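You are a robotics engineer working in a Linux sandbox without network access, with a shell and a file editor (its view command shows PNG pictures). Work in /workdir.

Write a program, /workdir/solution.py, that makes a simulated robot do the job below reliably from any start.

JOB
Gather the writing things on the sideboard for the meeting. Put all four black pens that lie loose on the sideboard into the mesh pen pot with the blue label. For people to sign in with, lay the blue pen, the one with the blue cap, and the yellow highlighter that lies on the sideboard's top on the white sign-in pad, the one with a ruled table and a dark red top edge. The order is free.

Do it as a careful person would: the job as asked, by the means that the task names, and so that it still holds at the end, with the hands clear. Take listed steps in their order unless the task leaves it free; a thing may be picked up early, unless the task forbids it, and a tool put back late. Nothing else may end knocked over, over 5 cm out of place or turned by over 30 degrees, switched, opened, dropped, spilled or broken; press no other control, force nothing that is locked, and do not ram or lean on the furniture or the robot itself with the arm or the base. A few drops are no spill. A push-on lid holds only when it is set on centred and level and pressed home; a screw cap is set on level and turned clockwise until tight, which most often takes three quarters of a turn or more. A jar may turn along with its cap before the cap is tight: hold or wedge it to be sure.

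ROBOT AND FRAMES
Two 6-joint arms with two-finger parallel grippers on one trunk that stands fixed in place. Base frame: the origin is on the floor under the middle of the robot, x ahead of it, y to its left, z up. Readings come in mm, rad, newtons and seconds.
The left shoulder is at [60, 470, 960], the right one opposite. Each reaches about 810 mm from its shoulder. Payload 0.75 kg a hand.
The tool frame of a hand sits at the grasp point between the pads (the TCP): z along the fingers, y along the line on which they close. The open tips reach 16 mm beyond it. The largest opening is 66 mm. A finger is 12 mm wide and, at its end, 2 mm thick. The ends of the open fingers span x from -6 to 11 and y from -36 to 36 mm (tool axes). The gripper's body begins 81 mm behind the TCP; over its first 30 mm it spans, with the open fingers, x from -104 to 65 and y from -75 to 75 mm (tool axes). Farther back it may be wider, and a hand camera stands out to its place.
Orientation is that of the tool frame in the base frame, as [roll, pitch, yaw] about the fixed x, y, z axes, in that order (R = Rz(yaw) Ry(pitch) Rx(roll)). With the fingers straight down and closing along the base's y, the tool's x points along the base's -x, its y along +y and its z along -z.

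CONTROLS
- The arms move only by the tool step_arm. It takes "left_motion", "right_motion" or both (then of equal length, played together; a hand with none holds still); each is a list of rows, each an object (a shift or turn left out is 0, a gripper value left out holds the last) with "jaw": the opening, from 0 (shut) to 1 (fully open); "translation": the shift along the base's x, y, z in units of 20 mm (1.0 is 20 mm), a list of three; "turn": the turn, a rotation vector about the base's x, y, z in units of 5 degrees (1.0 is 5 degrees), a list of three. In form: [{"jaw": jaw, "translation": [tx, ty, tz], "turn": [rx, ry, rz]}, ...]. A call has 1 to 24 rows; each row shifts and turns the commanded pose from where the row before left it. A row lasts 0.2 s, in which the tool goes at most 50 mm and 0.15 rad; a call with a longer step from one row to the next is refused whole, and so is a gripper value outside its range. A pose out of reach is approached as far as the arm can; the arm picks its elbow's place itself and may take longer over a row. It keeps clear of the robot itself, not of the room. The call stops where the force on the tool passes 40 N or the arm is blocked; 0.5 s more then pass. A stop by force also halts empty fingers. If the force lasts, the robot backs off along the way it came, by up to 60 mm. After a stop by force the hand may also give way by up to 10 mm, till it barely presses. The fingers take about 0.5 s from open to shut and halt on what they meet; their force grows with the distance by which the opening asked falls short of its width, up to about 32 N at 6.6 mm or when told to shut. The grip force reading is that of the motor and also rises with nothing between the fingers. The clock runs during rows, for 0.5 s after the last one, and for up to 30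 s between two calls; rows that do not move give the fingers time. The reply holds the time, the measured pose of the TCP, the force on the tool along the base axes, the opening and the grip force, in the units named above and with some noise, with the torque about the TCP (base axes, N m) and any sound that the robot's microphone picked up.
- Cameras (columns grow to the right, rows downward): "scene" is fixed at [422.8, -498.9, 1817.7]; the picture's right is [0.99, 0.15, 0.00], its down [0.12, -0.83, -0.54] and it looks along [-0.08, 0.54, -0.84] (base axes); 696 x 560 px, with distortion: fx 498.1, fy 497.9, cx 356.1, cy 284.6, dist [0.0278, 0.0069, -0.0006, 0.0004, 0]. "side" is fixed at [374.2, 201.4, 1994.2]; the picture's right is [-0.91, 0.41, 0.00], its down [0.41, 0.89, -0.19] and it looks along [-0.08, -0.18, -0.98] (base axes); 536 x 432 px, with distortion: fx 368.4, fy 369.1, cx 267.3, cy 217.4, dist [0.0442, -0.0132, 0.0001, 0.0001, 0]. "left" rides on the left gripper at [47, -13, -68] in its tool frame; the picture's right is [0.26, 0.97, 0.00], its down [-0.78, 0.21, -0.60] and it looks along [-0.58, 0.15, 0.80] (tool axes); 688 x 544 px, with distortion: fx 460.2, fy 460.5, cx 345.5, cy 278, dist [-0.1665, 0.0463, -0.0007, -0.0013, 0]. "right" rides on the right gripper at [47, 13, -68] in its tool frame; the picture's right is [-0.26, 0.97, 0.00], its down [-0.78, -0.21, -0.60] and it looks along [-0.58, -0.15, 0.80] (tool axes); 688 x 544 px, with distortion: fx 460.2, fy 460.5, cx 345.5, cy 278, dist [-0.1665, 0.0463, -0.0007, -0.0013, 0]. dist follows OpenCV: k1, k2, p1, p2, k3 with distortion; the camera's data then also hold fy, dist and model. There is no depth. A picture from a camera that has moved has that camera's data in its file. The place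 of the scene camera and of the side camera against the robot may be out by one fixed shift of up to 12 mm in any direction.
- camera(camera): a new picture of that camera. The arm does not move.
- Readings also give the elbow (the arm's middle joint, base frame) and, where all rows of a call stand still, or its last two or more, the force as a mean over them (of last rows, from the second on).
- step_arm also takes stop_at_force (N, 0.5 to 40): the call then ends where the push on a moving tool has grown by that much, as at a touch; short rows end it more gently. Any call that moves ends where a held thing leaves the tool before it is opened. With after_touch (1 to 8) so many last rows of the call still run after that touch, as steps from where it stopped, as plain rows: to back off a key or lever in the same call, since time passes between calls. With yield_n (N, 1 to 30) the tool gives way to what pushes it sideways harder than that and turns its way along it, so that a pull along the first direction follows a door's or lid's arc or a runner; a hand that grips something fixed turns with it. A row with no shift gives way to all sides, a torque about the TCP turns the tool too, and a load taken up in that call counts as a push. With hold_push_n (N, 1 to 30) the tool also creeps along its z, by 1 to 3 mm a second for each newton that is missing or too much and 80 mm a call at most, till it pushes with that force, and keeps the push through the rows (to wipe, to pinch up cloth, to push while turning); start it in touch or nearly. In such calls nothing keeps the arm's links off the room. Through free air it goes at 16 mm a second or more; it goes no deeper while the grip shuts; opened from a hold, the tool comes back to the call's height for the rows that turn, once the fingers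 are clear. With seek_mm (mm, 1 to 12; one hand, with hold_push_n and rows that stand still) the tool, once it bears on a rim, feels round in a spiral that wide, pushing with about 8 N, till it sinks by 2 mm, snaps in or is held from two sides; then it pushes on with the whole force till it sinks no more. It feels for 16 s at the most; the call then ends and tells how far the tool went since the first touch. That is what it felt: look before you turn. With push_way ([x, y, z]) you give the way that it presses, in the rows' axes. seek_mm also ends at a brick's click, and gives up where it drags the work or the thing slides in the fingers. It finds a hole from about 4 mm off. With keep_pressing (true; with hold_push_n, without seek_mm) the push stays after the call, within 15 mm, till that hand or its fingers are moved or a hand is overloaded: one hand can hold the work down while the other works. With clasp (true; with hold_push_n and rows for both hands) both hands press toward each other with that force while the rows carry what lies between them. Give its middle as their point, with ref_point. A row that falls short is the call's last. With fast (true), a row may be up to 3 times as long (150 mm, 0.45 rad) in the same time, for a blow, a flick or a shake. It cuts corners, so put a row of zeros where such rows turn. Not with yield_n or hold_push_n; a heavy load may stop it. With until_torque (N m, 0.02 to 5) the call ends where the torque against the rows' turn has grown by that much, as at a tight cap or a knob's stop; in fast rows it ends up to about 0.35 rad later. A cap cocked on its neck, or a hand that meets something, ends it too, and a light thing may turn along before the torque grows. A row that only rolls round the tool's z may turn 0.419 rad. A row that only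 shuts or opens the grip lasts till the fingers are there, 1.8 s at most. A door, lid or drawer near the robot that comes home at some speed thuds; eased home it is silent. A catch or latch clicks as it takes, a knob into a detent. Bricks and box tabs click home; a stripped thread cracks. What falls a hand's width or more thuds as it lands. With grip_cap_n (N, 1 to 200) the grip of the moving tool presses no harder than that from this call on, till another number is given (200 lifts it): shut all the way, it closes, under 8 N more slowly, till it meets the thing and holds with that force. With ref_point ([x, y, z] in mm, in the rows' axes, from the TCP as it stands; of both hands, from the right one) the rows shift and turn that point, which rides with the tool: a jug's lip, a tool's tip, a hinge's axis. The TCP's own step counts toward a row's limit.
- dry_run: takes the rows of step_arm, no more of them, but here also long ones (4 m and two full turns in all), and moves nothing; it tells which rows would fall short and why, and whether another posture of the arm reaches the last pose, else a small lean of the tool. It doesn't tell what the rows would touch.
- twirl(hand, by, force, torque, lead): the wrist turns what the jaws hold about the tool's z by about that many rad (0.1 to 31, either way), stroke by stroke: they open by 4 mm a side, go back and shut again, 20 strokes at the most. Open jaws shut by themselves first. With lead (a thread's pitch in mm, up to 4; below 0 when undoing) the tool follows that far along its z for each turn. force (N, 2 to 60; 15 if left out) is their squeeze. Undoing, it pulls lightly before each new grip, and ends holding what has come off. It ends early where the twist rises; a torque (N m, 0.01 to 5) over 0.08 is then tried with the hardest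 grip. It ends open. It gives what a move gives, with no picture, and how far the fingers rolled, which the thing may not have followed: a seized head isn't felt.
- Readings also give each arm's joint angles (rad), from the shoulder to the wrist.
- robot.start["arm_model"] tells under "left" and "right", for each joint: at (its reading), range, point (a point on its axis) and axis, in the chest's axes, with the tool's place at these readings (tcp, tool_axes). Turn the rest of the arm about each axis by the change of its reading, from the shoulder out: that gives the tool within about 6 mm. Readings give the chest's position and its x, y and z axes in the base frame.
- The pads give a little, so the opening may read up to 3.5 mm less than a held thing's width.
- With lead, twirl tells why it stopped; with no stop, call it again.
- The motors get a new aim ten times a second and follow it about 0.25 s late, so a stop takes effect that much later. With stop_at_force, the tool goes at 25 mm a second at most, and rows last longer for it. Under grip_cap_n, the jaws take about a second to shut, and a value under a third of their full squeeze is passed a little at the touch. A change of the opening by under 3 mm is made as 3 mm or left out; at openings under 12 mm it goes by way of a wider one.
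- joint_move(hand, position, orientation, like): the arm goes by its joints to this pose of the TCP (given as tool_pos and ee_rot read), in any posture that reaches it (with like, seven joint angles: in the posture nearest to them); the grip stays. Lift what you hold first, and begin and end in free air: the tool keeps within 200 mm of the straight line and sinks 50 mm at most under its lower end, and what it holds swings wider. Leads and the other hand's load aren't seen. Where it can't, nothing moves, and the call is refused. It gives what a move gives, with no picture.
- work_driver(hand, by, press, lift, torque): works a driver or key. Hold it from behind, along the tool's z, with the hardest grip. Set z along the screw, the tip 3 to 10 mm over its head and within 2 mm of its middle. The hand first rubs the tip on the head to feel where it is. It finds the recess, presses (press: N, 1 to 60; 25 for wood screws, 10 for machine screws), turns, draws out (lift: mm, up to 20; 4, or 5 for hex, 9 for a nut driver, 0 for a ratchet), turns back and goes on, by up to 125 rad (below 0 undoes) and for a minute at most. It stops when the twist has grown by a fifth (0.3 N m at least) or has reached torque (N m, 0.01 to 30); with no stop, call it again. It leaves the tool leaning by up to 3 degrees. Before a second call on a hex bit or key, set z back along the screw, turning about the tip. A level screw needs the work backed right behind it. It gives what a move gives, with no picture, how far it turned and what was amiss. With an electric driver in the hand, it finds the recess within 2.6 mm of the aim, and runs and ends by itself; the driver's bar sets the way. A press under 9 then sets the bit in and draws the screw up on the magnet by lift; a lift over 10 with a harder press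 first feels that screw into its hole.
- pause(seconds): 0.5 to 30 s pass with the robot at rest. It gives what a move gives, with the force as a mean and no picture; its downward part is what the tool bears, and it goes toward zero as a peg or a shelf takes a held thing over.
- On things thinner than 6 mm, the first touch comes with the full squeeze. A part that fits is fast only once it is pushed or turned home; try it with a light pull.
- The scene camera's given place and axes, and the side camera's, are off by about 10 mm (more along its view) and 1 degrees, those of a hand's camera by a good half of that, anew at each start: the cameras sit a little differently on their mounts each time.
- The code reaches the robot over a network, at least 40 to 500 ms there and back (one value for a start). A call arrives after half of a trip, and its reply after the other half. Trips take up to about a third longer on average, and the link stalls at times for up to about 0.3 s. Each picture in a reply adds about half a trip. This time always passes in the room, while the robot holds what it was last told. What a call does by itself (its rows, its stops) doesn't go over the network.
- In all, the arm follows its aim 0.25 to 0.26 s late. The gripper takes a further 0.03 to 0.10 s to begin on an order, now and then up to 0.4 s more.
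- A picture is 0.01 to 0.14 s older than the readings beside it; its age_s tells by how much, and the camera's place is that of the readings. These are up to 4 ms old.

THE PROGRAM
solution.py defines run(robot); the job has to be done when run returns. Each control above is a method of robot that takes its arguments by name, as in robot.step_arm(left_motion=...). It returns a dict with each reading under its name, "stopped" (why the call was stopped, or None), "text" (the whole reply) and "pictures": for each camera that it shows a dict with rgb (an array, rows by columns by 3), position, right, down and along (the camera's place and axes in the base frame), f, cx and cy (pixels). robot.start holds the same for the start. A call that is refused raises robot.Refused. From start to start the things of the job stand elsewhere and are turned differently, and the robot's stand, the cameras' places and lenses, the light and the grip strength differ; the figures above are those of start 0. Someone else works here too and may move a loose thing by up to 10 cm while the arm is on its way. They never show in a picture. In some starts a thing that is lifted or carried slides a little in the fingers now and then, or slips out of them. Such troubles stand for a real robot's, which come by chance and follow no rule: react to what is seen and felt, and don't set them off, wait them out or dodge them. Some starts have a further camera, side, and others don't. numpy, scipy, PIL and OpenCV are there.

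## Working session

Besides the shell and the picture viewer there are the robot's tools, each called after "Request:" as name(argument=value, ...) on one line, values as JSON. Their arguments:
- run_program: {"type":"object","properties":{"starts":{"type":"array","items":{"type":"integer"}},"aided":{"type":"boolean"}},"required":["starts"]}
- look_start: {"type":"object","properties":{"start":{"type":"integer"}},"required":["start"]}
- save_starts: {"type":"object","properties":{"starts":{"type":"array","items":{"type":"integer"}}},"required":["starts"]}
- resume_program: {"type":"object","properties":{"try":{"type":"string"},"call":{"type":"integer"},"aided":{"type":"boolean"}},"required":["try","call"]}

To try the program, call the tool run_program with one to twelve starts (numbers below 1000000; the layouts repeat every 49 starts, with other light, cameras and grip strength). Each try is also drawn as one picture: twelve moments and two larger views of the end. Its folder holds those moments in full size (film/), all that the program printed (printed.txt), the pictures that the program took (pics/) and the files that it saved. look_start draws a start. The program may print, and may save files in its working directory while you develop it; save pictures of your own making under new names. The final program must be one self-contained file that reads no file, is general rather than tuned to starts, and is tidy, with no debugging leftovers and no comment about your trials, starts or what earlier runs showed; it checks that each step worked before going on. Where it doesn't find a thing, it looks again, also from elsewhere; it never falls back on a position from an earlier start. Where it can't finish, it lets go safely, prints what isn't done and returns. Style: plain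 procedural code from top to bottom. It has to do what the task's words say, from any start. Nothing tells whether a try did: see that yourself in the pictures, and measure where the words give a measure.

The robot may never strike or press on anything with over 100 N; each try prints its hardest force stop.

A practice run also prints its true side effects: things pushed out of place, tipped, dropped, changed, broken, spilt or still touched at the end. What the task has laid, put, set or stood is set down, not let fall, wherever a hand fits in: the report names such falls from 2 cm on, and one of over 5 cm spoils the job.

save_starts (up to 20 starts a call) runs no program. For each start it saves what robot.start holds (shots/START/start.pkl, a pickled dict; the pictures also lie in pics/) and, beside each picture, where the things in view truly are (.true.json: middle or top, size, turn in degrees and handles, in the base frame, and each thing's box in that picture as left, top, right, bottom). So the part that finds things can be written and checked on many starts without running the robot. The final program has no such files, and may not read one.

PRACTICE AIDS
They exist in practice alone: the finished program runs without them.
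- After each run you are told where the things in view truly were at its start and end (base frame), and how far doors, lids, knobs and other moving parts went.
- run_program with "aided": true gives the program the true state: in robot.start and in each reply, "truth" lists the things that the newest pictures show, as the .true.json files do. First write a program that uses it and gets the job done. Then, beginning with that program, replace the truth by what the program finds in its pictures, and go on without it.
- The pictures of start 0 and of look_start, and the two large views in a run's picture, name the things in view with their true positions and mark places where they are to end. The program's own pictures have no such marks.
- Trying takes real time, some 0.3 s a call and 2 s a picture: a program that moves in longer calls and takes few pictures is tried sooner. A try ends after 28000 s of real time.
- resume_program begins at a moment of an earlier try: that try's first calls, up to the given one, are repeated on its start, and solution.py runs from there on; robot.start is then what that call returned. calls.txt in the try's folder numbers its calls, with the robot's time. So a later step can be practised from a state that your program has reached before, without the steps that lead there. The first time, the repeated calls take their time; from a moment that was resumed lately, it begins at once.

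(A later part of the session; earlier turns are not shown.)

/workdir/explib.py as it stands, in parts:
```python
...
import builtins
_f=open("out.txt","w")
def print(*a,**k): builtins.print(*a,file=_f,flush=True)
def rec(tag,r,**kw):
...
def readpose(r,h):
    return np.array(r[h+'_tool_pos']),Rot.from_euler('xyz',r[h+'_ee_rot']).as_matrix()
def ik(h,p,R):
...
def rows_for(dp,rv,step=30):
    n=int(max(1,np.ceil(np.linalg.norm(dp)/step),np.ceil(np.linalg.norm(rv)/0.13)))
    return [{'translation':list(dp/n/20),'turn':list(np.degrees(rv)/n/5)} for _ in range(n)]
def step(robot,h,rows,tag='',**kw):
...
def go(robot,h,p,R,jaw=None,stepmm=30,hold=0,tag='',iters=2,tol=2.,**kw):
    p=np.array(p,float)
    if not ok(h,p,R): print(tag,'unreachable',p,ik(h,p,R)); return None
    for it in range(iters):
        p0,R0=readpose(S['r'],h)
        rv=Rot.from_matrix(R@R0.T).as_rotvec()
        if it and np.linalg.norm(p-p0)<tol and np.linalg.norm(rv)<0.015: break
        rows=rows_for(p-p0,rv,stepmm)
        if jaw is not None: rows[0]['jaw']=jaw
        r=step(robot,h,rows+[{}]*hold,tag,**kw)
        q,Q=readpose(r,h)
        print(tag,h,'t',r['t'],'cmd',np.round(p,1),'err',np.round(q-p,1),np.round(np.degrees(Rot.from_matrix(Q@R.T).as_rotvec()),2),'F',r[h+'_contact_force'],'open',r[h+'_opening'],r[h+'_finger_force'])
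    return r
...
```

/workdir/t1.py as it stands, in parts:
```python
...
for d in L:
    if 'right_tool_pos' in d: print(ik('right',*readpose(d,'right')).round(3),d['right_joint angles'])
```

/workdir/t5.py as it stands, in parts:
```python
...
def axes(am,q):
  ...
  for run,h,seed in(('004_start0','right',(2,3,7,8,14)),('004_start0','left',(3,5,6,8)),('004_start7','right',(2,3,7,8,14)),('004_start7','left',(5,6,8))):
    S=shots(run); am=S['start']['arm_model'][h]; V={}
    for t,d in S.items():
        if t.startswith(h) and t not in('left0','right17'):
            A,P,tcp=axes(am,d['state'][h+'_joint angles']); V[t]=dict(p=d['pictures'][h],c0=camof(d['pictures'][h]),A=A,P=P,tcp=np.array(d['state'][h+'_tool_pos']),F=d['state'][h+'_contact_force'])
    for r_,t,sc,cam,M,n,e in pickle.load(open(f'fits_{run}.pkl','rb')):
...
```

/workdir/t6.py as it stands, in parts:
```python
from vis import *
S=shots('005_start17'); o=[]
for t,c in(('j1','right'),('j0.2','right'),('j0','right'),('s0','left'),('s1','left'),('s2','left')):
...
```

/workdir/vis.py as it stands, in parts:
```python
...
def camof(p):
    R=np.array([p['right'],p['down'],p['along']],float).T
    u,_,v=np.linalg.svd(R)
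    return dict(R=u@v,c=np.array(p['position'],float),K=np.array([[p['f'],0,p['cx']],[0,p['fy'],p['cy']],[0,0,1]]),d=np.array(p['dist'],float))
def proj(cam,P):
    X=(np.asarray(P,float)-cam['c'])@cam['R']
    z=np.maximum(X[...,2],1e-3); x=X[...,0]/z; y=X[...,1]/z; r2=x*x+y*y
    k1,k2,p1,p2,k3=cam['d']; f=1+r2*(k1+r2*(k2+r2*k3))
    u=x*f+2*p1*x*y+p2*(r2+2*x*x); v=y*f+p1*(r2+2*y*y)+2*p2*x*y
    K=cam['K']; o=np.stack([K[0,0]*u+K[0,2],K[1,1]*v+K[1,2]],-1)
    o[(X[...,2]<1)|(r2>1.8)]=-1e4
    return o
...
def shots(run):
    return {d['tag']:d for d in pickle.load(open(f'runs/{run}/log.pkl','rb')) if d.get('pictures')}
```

View /workdir/v/a.png

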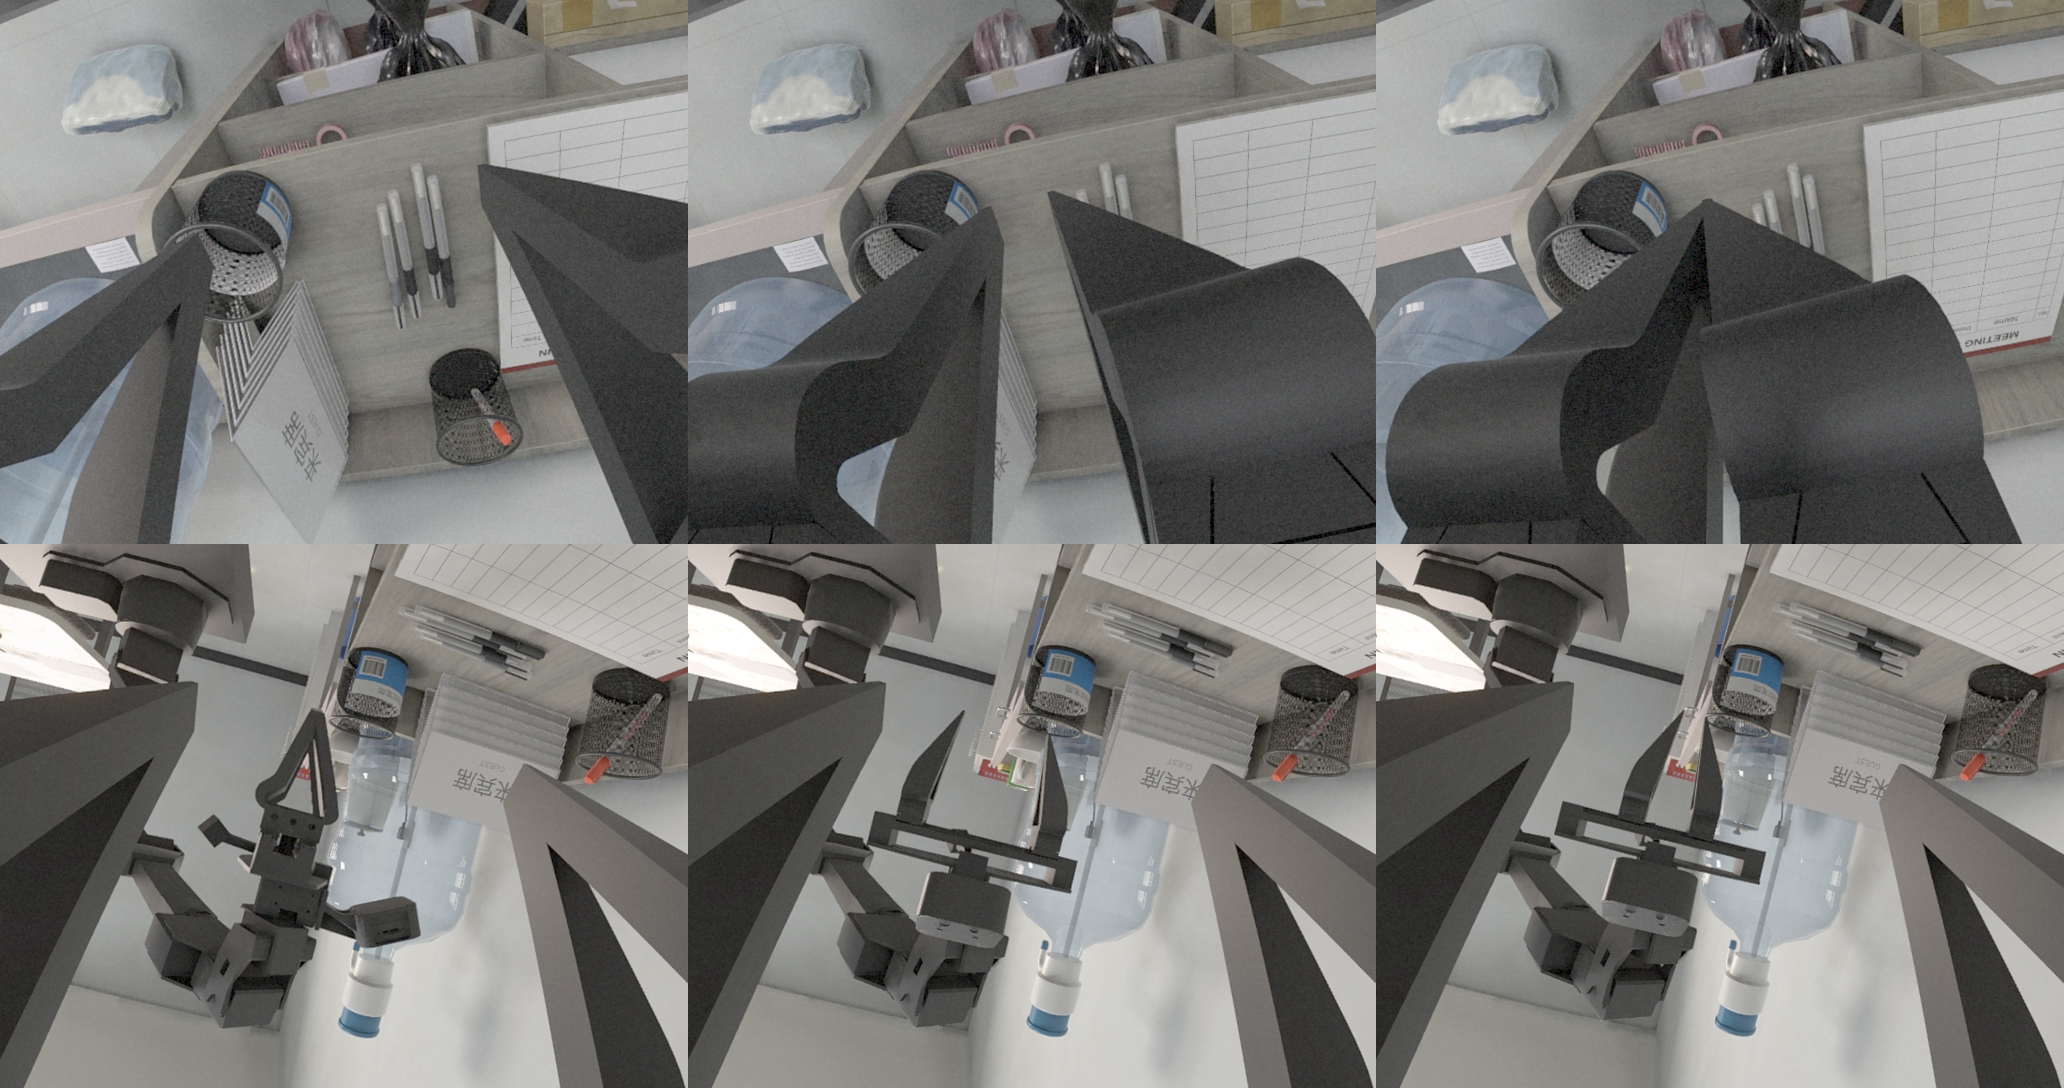

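```bash
cd /workdir; cat > t7.py <<'EOF'
from vis import *
S=shots('005_start17'); o=[]
for t,ax,off in(('s0',0,33),('s1',1,0)):
    d=S[t]; p=d['pictures']['left']; cam=camof(p); st=d['state']
    tp=np.array(st['right_tool_pos']); R=Rot.from_euler('xyz',st['right_ee_rot']).as_matrix()
    U,Z=np.meshgrid(np.arange(-130,110,.25),np.arange(-220,40,.25))
    Q=np.zeros(U.shape+(3,)); Q[...,ax]=U; Q[...,2]=Z; Q[...,1-ax]=off
    uv=proj(cam,Q@R.T+tp).astype(np.float32)
    im=cv2.remap(p['rgb'],uv[...,0],uv[...,1],cv2.INTER_CUBIC); im=(255*(im/255.)**0.55).astype(np.uint8)
    for u in range(-120,110,20): cv2.line(im,((u+130)*4,0),((u+130)*4,1040),(0,255,255),1); cv2.putText(im,str(u),((u+130)*4,15),0,.5,(255,255,0),1)
    for z in range(-200,40,20): cv2.line(im,(0,(z+220)*4),(960,(z+220)*4),(0,255,255),1); cv2.putText(im,str(z),(0,(z+220)*4),0,.5,(255,255,0),1)
    o.append(im[:,:,::-1])
cv2.imwrite('v/a.png',np.hstack(o))
EOF
python3 t7.py
```

```text
(no output)
```

View /workdir/v/a.png

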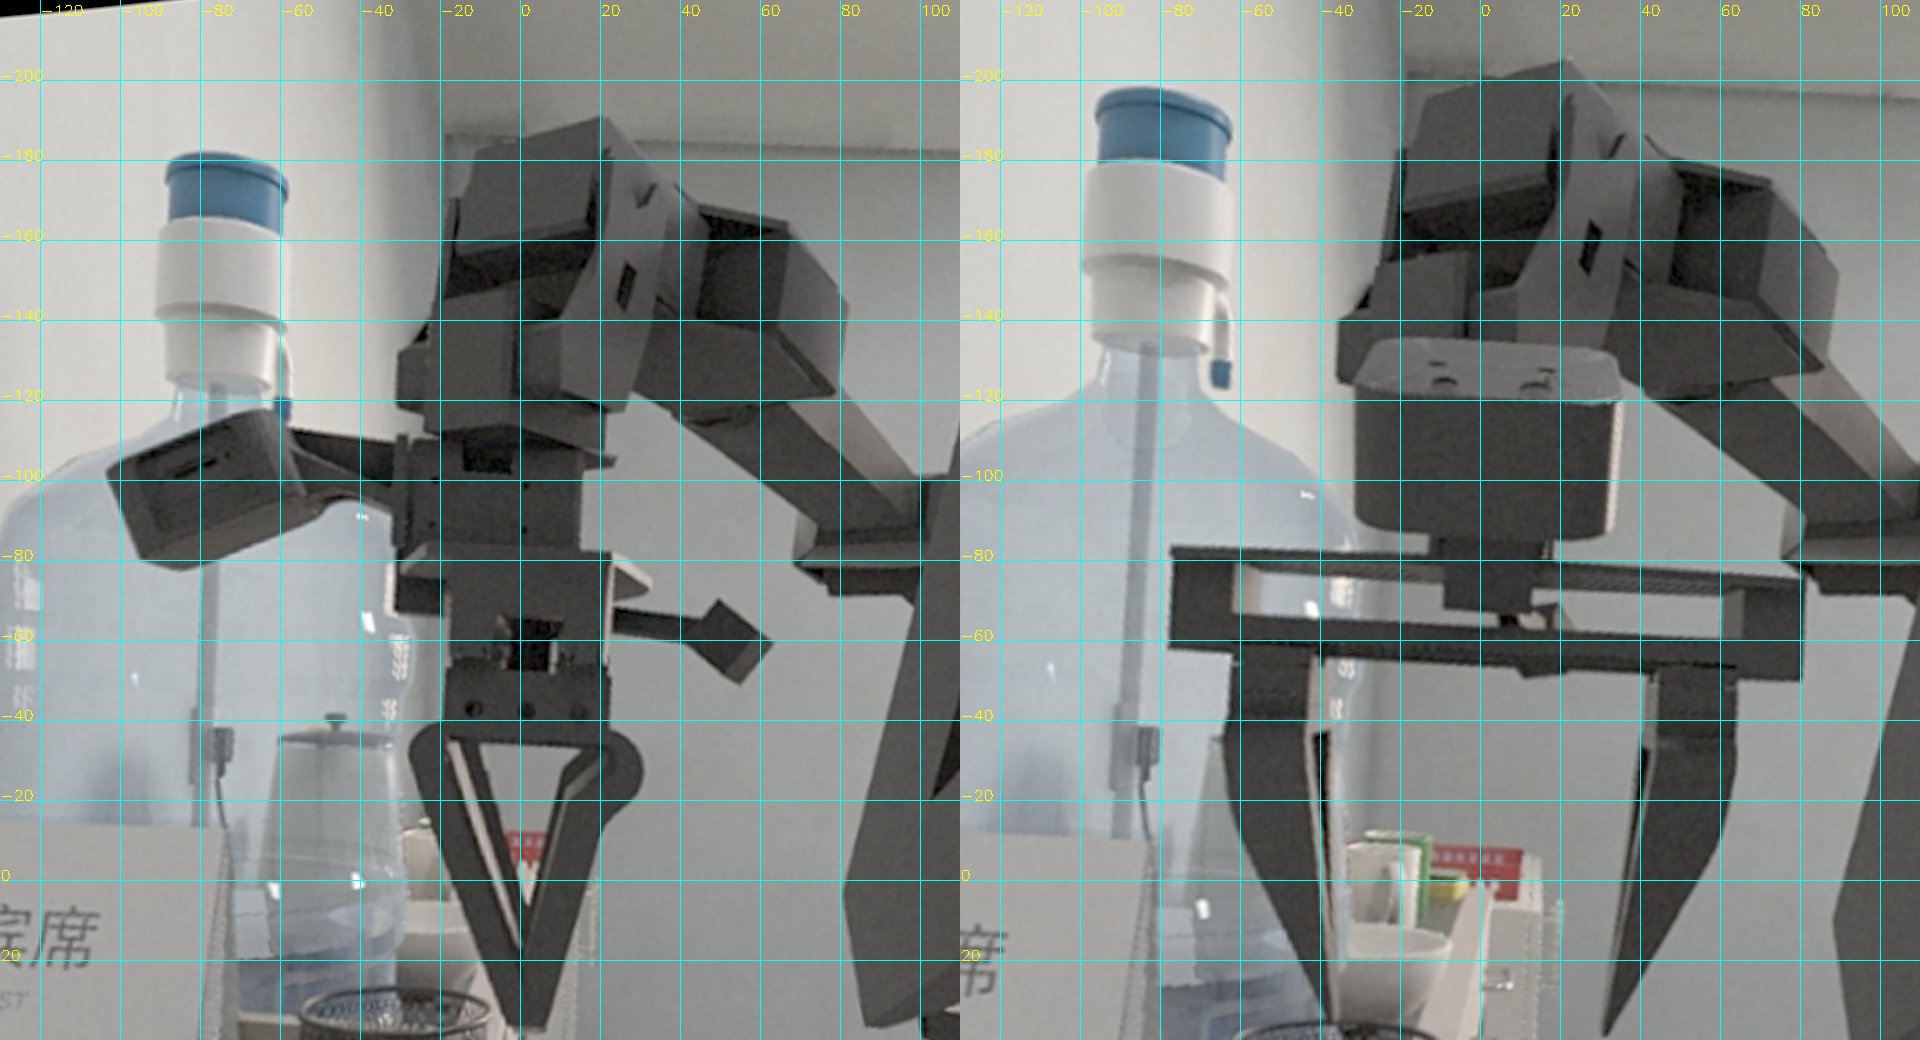

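```bash
cd /workdir; cat > t8.py <<'EOF'
import os; os.chdir('/workdir')
src=open('explib.py').read().replace('_f=open("out.txt","w")','').replace('def print(','def print_(')
exec(src)
import sys
np.set_printoptions(linewidth=200,suppress=True)
for run in sys.argv[1:]:
  L=pickle.load(open(f'runs/{run}/log.pkl','rb')); h='right'
  p,R=readpose(L[0],h); qp=ik(h,p,R)[:6]; qc0=qp
  for d in L[1:]:
    if d.get('hand')!=h: continue
    for row in d['rows']:
        p=p+20*np.array(row.get('translation',[0,0,0])); R=Rot.from_rotvec(np.radians(5*np.array(row.get('turn',[0,0,0])))).as_matrix()@R
    qc=ik(h,p,R)[:6]; q=ik(h,*readpose(d,h))[:6]
    print(d['tag'][5:].ljust(3),'dcmd',((qc-qc0)*1000).round(0).astype(int),'dq',((q-qp)*1000).round(0).astype(int),'err',((q-qc)*1000).round(1)); qp=q; qc0=qc
EOF
python3 t8.py 004_start0 | head -32
```

```text
0   dcmd [-186  210   80    1 -301 -185] dq [-185  196   89    2 -308 -185] err [  1.3 -14.1   8.5   0.5  -7.6  -0.2]
0   dcmd [-1 14 -9 -1  8  0] dq [-5 14 -2  2  2 -2] err [ -1.9 -14.2  14.8   3.1 -13.2  -2.5]
1   dcmd [ 116  182 -189   -1    6  116] dq [ 115  179 -178    0    9  114] err [ -3.5 -17.8  25.2   4.  -10.   -4.6]
1   dcmd [ 3  1 -4 -2 -7  3] dq [ 2  7 -9 -2 -1  2] err [ -4.4 -12.   19.6   4.3  -3.4  -6. ]
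2   dcmd [ 111  155 -234   -1   72  111] dq [ 110  151 -217   -6   53  113] err [ -5.2 -16.3  35.8  -1.4 -22.7  -4.2]
2   dcmd [ 2 -1 -5  6 13  0] dq [  3   2 -10   5  19   0] err [ -3.8 -13.1  31.   -2.1 -16.9  -3.6]
3   dcmd [  -1   -2    3    1   -4 -524] dq [   1    1   -6   10    6 -513] err [-1.5 -9.9 22.2  7.4 -6.7  8. ]
3   dcmd [ -2  -5  12 -10 -13 -12] dq [ -4  -1   6  -5 -10 -20] err [-3.6 -6.4 16.4 12.5 -4.  -0. ]
4   dcmd [   2   14  -26   -4   25 1055] dq [   7   15  -26  -27   24 1050] err [  1.4  -6.3  16.1 -10.2  -4.9  -5.1]
4   dcmd [ -5 -18  33  22 -27   5] dq [  0  -6  37  18 -32   9] err [  5.9   6.4  20.2 -14.  -10.6  -1.4]
7   dcmd [ 105  -40   82 -283 -240 -450] dq [  99  -21   84 -267 -242 -440] err [  0.5  25.4  22.1   1.7 -12.9   7.8]
7   dcmd [  7 -23   8 -23  -7   4] dq [  4 -17   1 -20  -7  -4] err [ -3.3  31.2  15.7   4.4 -12.2  -0.3]
8   dcmd [ 154 -185  482 -216 -293  289] dq [ 156 -186  478 -222 -293  291] err [ -0.5  30.4  11.4  -1.6 -12.6   1.4]
8   dcmd [-5 10 -8 10  3  1] dq [ 1 -1 -1  5  4  0] err [  5.6  19.2  18.6  -6.  -11.2   1.1]
9   dcmd [ -89 -233  348    0 -138  -20] dq [ -90 -222  329    1 -136  -14] err [ 4.7 29.6 -0.1 -4.9 -9.2  7. ]
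9   dcmd [ 3 -8 20 -6 -5 -1] dq [ -2 -10  19  -1  -2  -9] err [ 0.6 28.2 -1.4 -0.2 -6.8 -1.1]
10  dcmd [ -97 -188  238    5  -91  -63] dq [ -91 -197  242    2  -87  -55] err [ 5.7 19.9  2.1 -2.6 -3.1  6.8]
10  dcmd [-3  9  1 -2 -8 -2] dq [ -7  -3  10  -2 -12  -6] err [ 2.5  7.3 11.  -2.3 -7.5  2.8]
11  dcmd [ -66  112   10  -25 -131    6] dq [ -65   85   12  -22 -135   -2] err [  3.4 -20.   12.6   0.2 -11.2  -5.2]
11  dcmd [-1 30 -5 -4  5  8] dq [-1 28  0 -9 -1 17] err [  3.1 -21.6  17.6  -4.7 -16.7   3. ]
12  dcmd [  70  119 -142  -98  267  -32] dq [  63  121 -131  -90  262  -37] err [ -4.7 -19.8  28.9   3.5 -21.8  -2.1]
12  dcmd [  8  -3 -11  -6   6   2] dq [  9   2 -10  -8  10   1] err [ -3.9 -15.   29.9   2.  -17.4  -3.5]
13  dcmd [ -267   132  -723   633   599 -1495] dq [ -266   144  -746   644   618 -1491] err [-3.  -2.6  7.  12.7  1.8  0.6]
13  dcmd [ -3 -18  35  -9 -18 -13] dq [ -3   2  13  -5  -5 -13] err [ -3.3  17.4 -14.3  16.8  14.3   0.4]
14  dcmd [ -54   61  -92  147  -94 -553] dq [ -58   53  -88  147  -77 -553] err [-7.5  8.6 -9.6 17.4 31.2  0.4]
14  dcmd [  9  15 -17 -13  -5   3] dq [  5  17 -19 -10 -11  -5] err [-12.2  10.4 -11.2  20.5  25.7  -7.8]
15  dcmd [  22 -106  150 -145  113 1571] dq [  34  -94  171 -161   72 1571] err [ -0.4  21.9   9.6   4.8 -15.3  -7.8]
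15  dcmd [-15 -46  31  19 -20   0] dq [-11 -44  23  15  -6   8] err [ 3.2 23.9  1.6  1.2 -1.4  0.1]
16  dcmd [ 113  171 -154    1  -25  108] dq [ 107  133 -132    3  -26  103] err [ -2.4 -14.7  23.6   3.6  -1.8  -4.9]
16  dcmd [  3  44 -35   0   8   3] dq [  5  44 -34  -1  -3   4] err [ -0.9 -14.3  25.    2.6 -12.4  -3.9]
17  dcmd [-168 -632  510    1  131 -168] dq [-167 -605  480   -2  134 -165] err [  0.7  13.2  -5.    0.3 -10.2  -1. ]
17  dcmd [ -4 -23  16   3   7  -5] dq [ -6 -26  16   0  10  -6] err [-1.8 10.2 -5.2 -2.2 -7.8 -2.7]
```

```bash
cd /workdir; cat > t9.py <<'EOF'
src=open('explib.py').read().replace('_f=open("out.txt","w")','').replace('def print(','def print_(')
exec(src)
import sys
import matplotlib; matplotlib.use('Agg')
EOF
python3 t9.py 2>&1 | tail -1; cat > t9.py <<'EOF'
src=open('explib.py').read().replace('_f=open("out.txt","w")','').replace('def print(','def print_(')
exec(src)
import sys
from t5 import axes
np.set_printoptions(linewidth=200,suppress=True)
for run in sys.argv[1:]:
 for h in('right','left'):
  L=pickle.load(open(f'runs/{run}/log.pkl','rb')); am=L[0]['arm_model'][h]
  sg=np.array([1,1,1,1,1,1]) if h=='right' else np.array([-1,1,1,-1,1,-1])
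  p,R=readpose(L[0],h); qp=ik(h,p,R)[:6]; E=[];T=[];D=[]
  for d in L[1:]:
    if d.get('hand')!=h: continue
    for row in d['rows']:
        p=p+20*np.array(row.get('translation',[0,0,0])); R=Rot.from_rotvec(np.radians(5*np.array(row.get('turn',[0,0,0])))).as_matrix()@R
    qc=ik(h,p,R)[:6]; q=ik(h,*readpose(d,h))[:6]
    A,P,tcp=axes(am,d[h+'_joint angles'])
    tau=(np.cross(A,(tcp-P)/1000)@np.array(d[h+'_contact_force'])+A@np.array(d[h+'_ft_torque']))*sg
    E.append((q-qc)*1000); T.append(tau); D.append((q-qp)*1000); qp=q
  E,T,D=map(np.array,(E,T,D)); print(run,h)
  for j in range(6):
    c=np.polyfit(T[:,j],E[:,j],1); pos=D[:,j]>12; neg=D[:,j]<-12
    print('  j',j,'mrad/Nm %.2f off %.1f res %.1f'%(c[0],c[1],np.std(E[:,j]-np.polyval(c,T[:,j]))),'| tau moving + %.2f±%.2f  - %.2f±%.2f'%(T[pos,j].mean(),T[pos,j].std(),T[neg,j].mean(),T[neg,j].std()),'| err + %.1f±%.1f - %.1f±%.1f'%(E[pos,j].mean(),E[pos,j].std(),E[neg,j].mean(),E[neg,j].std()))
EOF
python3 t9.py 004_start0 004_start17 004_start7
```

```text
ModuleNotFoundError: No module named 'matplotlib'
004_start0 right
  j 0 mrad/Nm 1.14 off -1.2 res 3.9 | tau moving + 0.21±1.15  - 0.73±0.62 | err + -2.3±2.1 - 0.8±4.3
  j 1 mrad/Nm -2.18 off 3.5 res 17.2 | tau moving + 0.72±2.18  - -0.83±0.93 | err + -11.0±10.1 - 22.9±7.0
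  j 2 mrad/Nm 0.93 off 12.3 res 12.0 | tau moving + -4.72±1.29  - 5.36±2.05 | err + 4.8±10.1 - 15.6±15.8
  j 3 mrad/Nm 3.51 off 2.3 res 7.3 | tau moving + -0.08±0.06  - -0.03±0.40 | err + 4.4±12.1 - 0.4±4.8
  j 4 mrad/Nm 0.75 off -7.0 res 11.1 | tau moving + 1.43±3.79  - -1.19±3.41 | err + -12.9±8.3 - -4.5±12.4
  j 5 mrad/Nm 31.27 off -1.4 res 3.9 | tau moving + -0.03±0.03  - 0.05±0.02 | err + -3.2±3.6 - 2.5±3.8
004_start0 left
  j 0 mrad/Nm 0.85 off -6.6 res 4.1 | tau moving + -1.08±0.81  - -0.67±0.90 | err + -13.5±0.3 - -3.7±3.2
  j 1 mrad/Nm -1.74 off 17.6 res 19.0 | tau moving + 1.38±1.80  - 0.44±1.84 | err + -6.6±3.8 - 33.9±4.9
  j 2 mrad/Nm 1.45 off 12.8 res 8.2 | tau moving + -3.34±4.21  - 4.18±3.17 | err + 7.5±11.5 - 17.8±9.8
  j 3 mrad/Nm 3.10 off 9.9 res 4.4 | tau moving + 0.11±0.27  - -0.09±0.04 | err + 9.3±2.9 - 13.6±5.0
  j 4 mrad/Nm -0.81 off -1.7 res 8.4 | tau moving + 2.41±2.42  - -3.45±2.86 | err + -4.9±8.5 - 2.3±8.2
  j 5 mrad/Nm 67.15 off -6.4 res 6.0 | tau moving + -0.02±0.03  - 0.01±0.04 | err + -14.3±4.9 - -1.9±5.2
004_start17 right
  j 0 mrad/Nm 1.89 off -1.6 res 3.6 | tau moving + 0.17±1.22  - 0.73±0.74 | err + -1.6±1.9 - 0.0±4.1
  j 1 mrad/Nm -4.15 off 2.1 res 15.3 | tau moving + 1.88±1.64  - -0.75±0.69 | err + -14.0±8.4 - 22.3±3.8
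  j 2 mrad/Nm 1.50 off 16.2 res 12.5 | tau moving + -4.39±3.51  - 6.50±0.69 | err + 7.2±13.6 - 25.1±13.7
  j 3 mrad/Nm 4.40 off 1.6 res 7.4 | tau moving + -0.05±0.09  - 0.02±0.44 | err + 7.5±6.4 - 0.8±4.9
  j 4 mrad/Nm -0.31 off -5.5 res 9.9 | tau moving + 2.08±4.16  - -0.95±4.41 | err + -9.1±7.9 - -3.3±8.6
  j 5 mrad/Nm 51.40 off -0.3 res 5.3 | tau moving + -0.04±0.04  - 0.04±0.04 | err + -2.6±4.4 - 4.0±3.8
004_start17 left
  j 0 mrad/Nm 1.13 off -3.4 res 2.6 | tau moving + -0.81±0.75  - -0.16±1.15 | err + -5.2±0.9 - -2.6±2.2
  j 1 mrad/Nm -4.94 off 19.1 res 16.6 | tau moving + 1.98±0.56  - -0.17±1.80 | err + -6.1±4.1 - 38.2±3.6
  j 2 mrad/Nm 1.53 off 11.5 res 10.8 | tau moving + -5.04±0.92  - 5.40±0.49 | err + 0.1±6.1 - 20.5±13.6
  j 3 mrad/Nm -10.30 off 10.4 res 3.3 | tau moving + 0.16±0.11  - -0.06±0.15 | err + 7.9±2.6 - 14.2±2.9
  j 4 mrad/Nm -1.12 off -4.5 res 9.5 | tau moving + 3.18±1.47  - -1.64±3.27 | err + -13.7±7.2 - 5.2±4.3
  j 5 mrad/Nm 120.88 off -5.1 res 5.1 | tau moving + -0.04±0.03  - 0.02±0.03 | err + -12.3±8.4 - -2.1±3.8
004_start7 right
  j 0 mrad/Nm 0.80 off -2.3 res 3.1 | tau moving + 0.28±0.97  - 0.55±0.63 | err + -2.7±3.0 - -1.8±3.6
  j 1 mrad/Nm -6.73 off -0.2 res 17.0 | tau moving + 1.44±1.35  - -0.36±0.77 | err + -23.9±9.7 - 17.6±2.6
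  j 2 mrad/Nm 2.42 off 27.1 res 16.9 | tau moving + -4.01±2.44  - 5.65±0.63 | err + 15.0±15.5 - 45.0±20.5
  j 3 mrad/Nm 2.12 off 3.2 res 5.4 | tau moving + -0.00±0.10  - 0.17±0.41 | err + 8.3±5.1 - 3.4±3.9
  j 4 mrad/Nm -0.66 off -12.5 res 13.7 | tau moving + 0.04±3.50  - -1.42±3.38 | err + -18.1±9.9 - -4.2±15.4
  j 5 mrad/Nm 25.98 off -1.6 res 4.5 | tau moving + -0.04±0.01  - 0.03±0.04 | err + -3.9±3.5 - 0.8±5.1
004_start7 left
  j 0 mrad/Nm 0.38 off -4.8 res 3.6 | tau moving + -0.85±0.90  - -0.76±0.89 | err + -10.7±0.7 - -3.6±2.8
  j 1 mrad/Nm -5.86 off 23.6 res 19.1 | tau moving + 2.18±0.98  - 0.28±2.22 | err + -3.8±6.2 - 46.1±7.0
  j 2 mrad/Nm 2.93 off 1.7 res 9.8 | tau moving + -3.01±4.47  - 5.02±2.53 | err + -9.2±18.6 - 15.3±8.8
  j 3 mrad/Nm -0.25 off 7.0 res 3.6 | tau moving + 0.14±0.23  - -0.08±0.11 | err + 4.3±2.7 - 10.6±1.7
  j 4 mrad/Nm -2.24 off 2.7 res 7.6 | tau moving + 2.38±2.34  - -3.16±2.94 | err + -4.5±5.8 - 14.5±9.8
  j 5 mrad/Nm 83.43 off -2.1 res 4.1 | tau moving + -0.04±0.01  - 0.02±0.04 | err + -7.4±3.5 - 1.7±4.0
```

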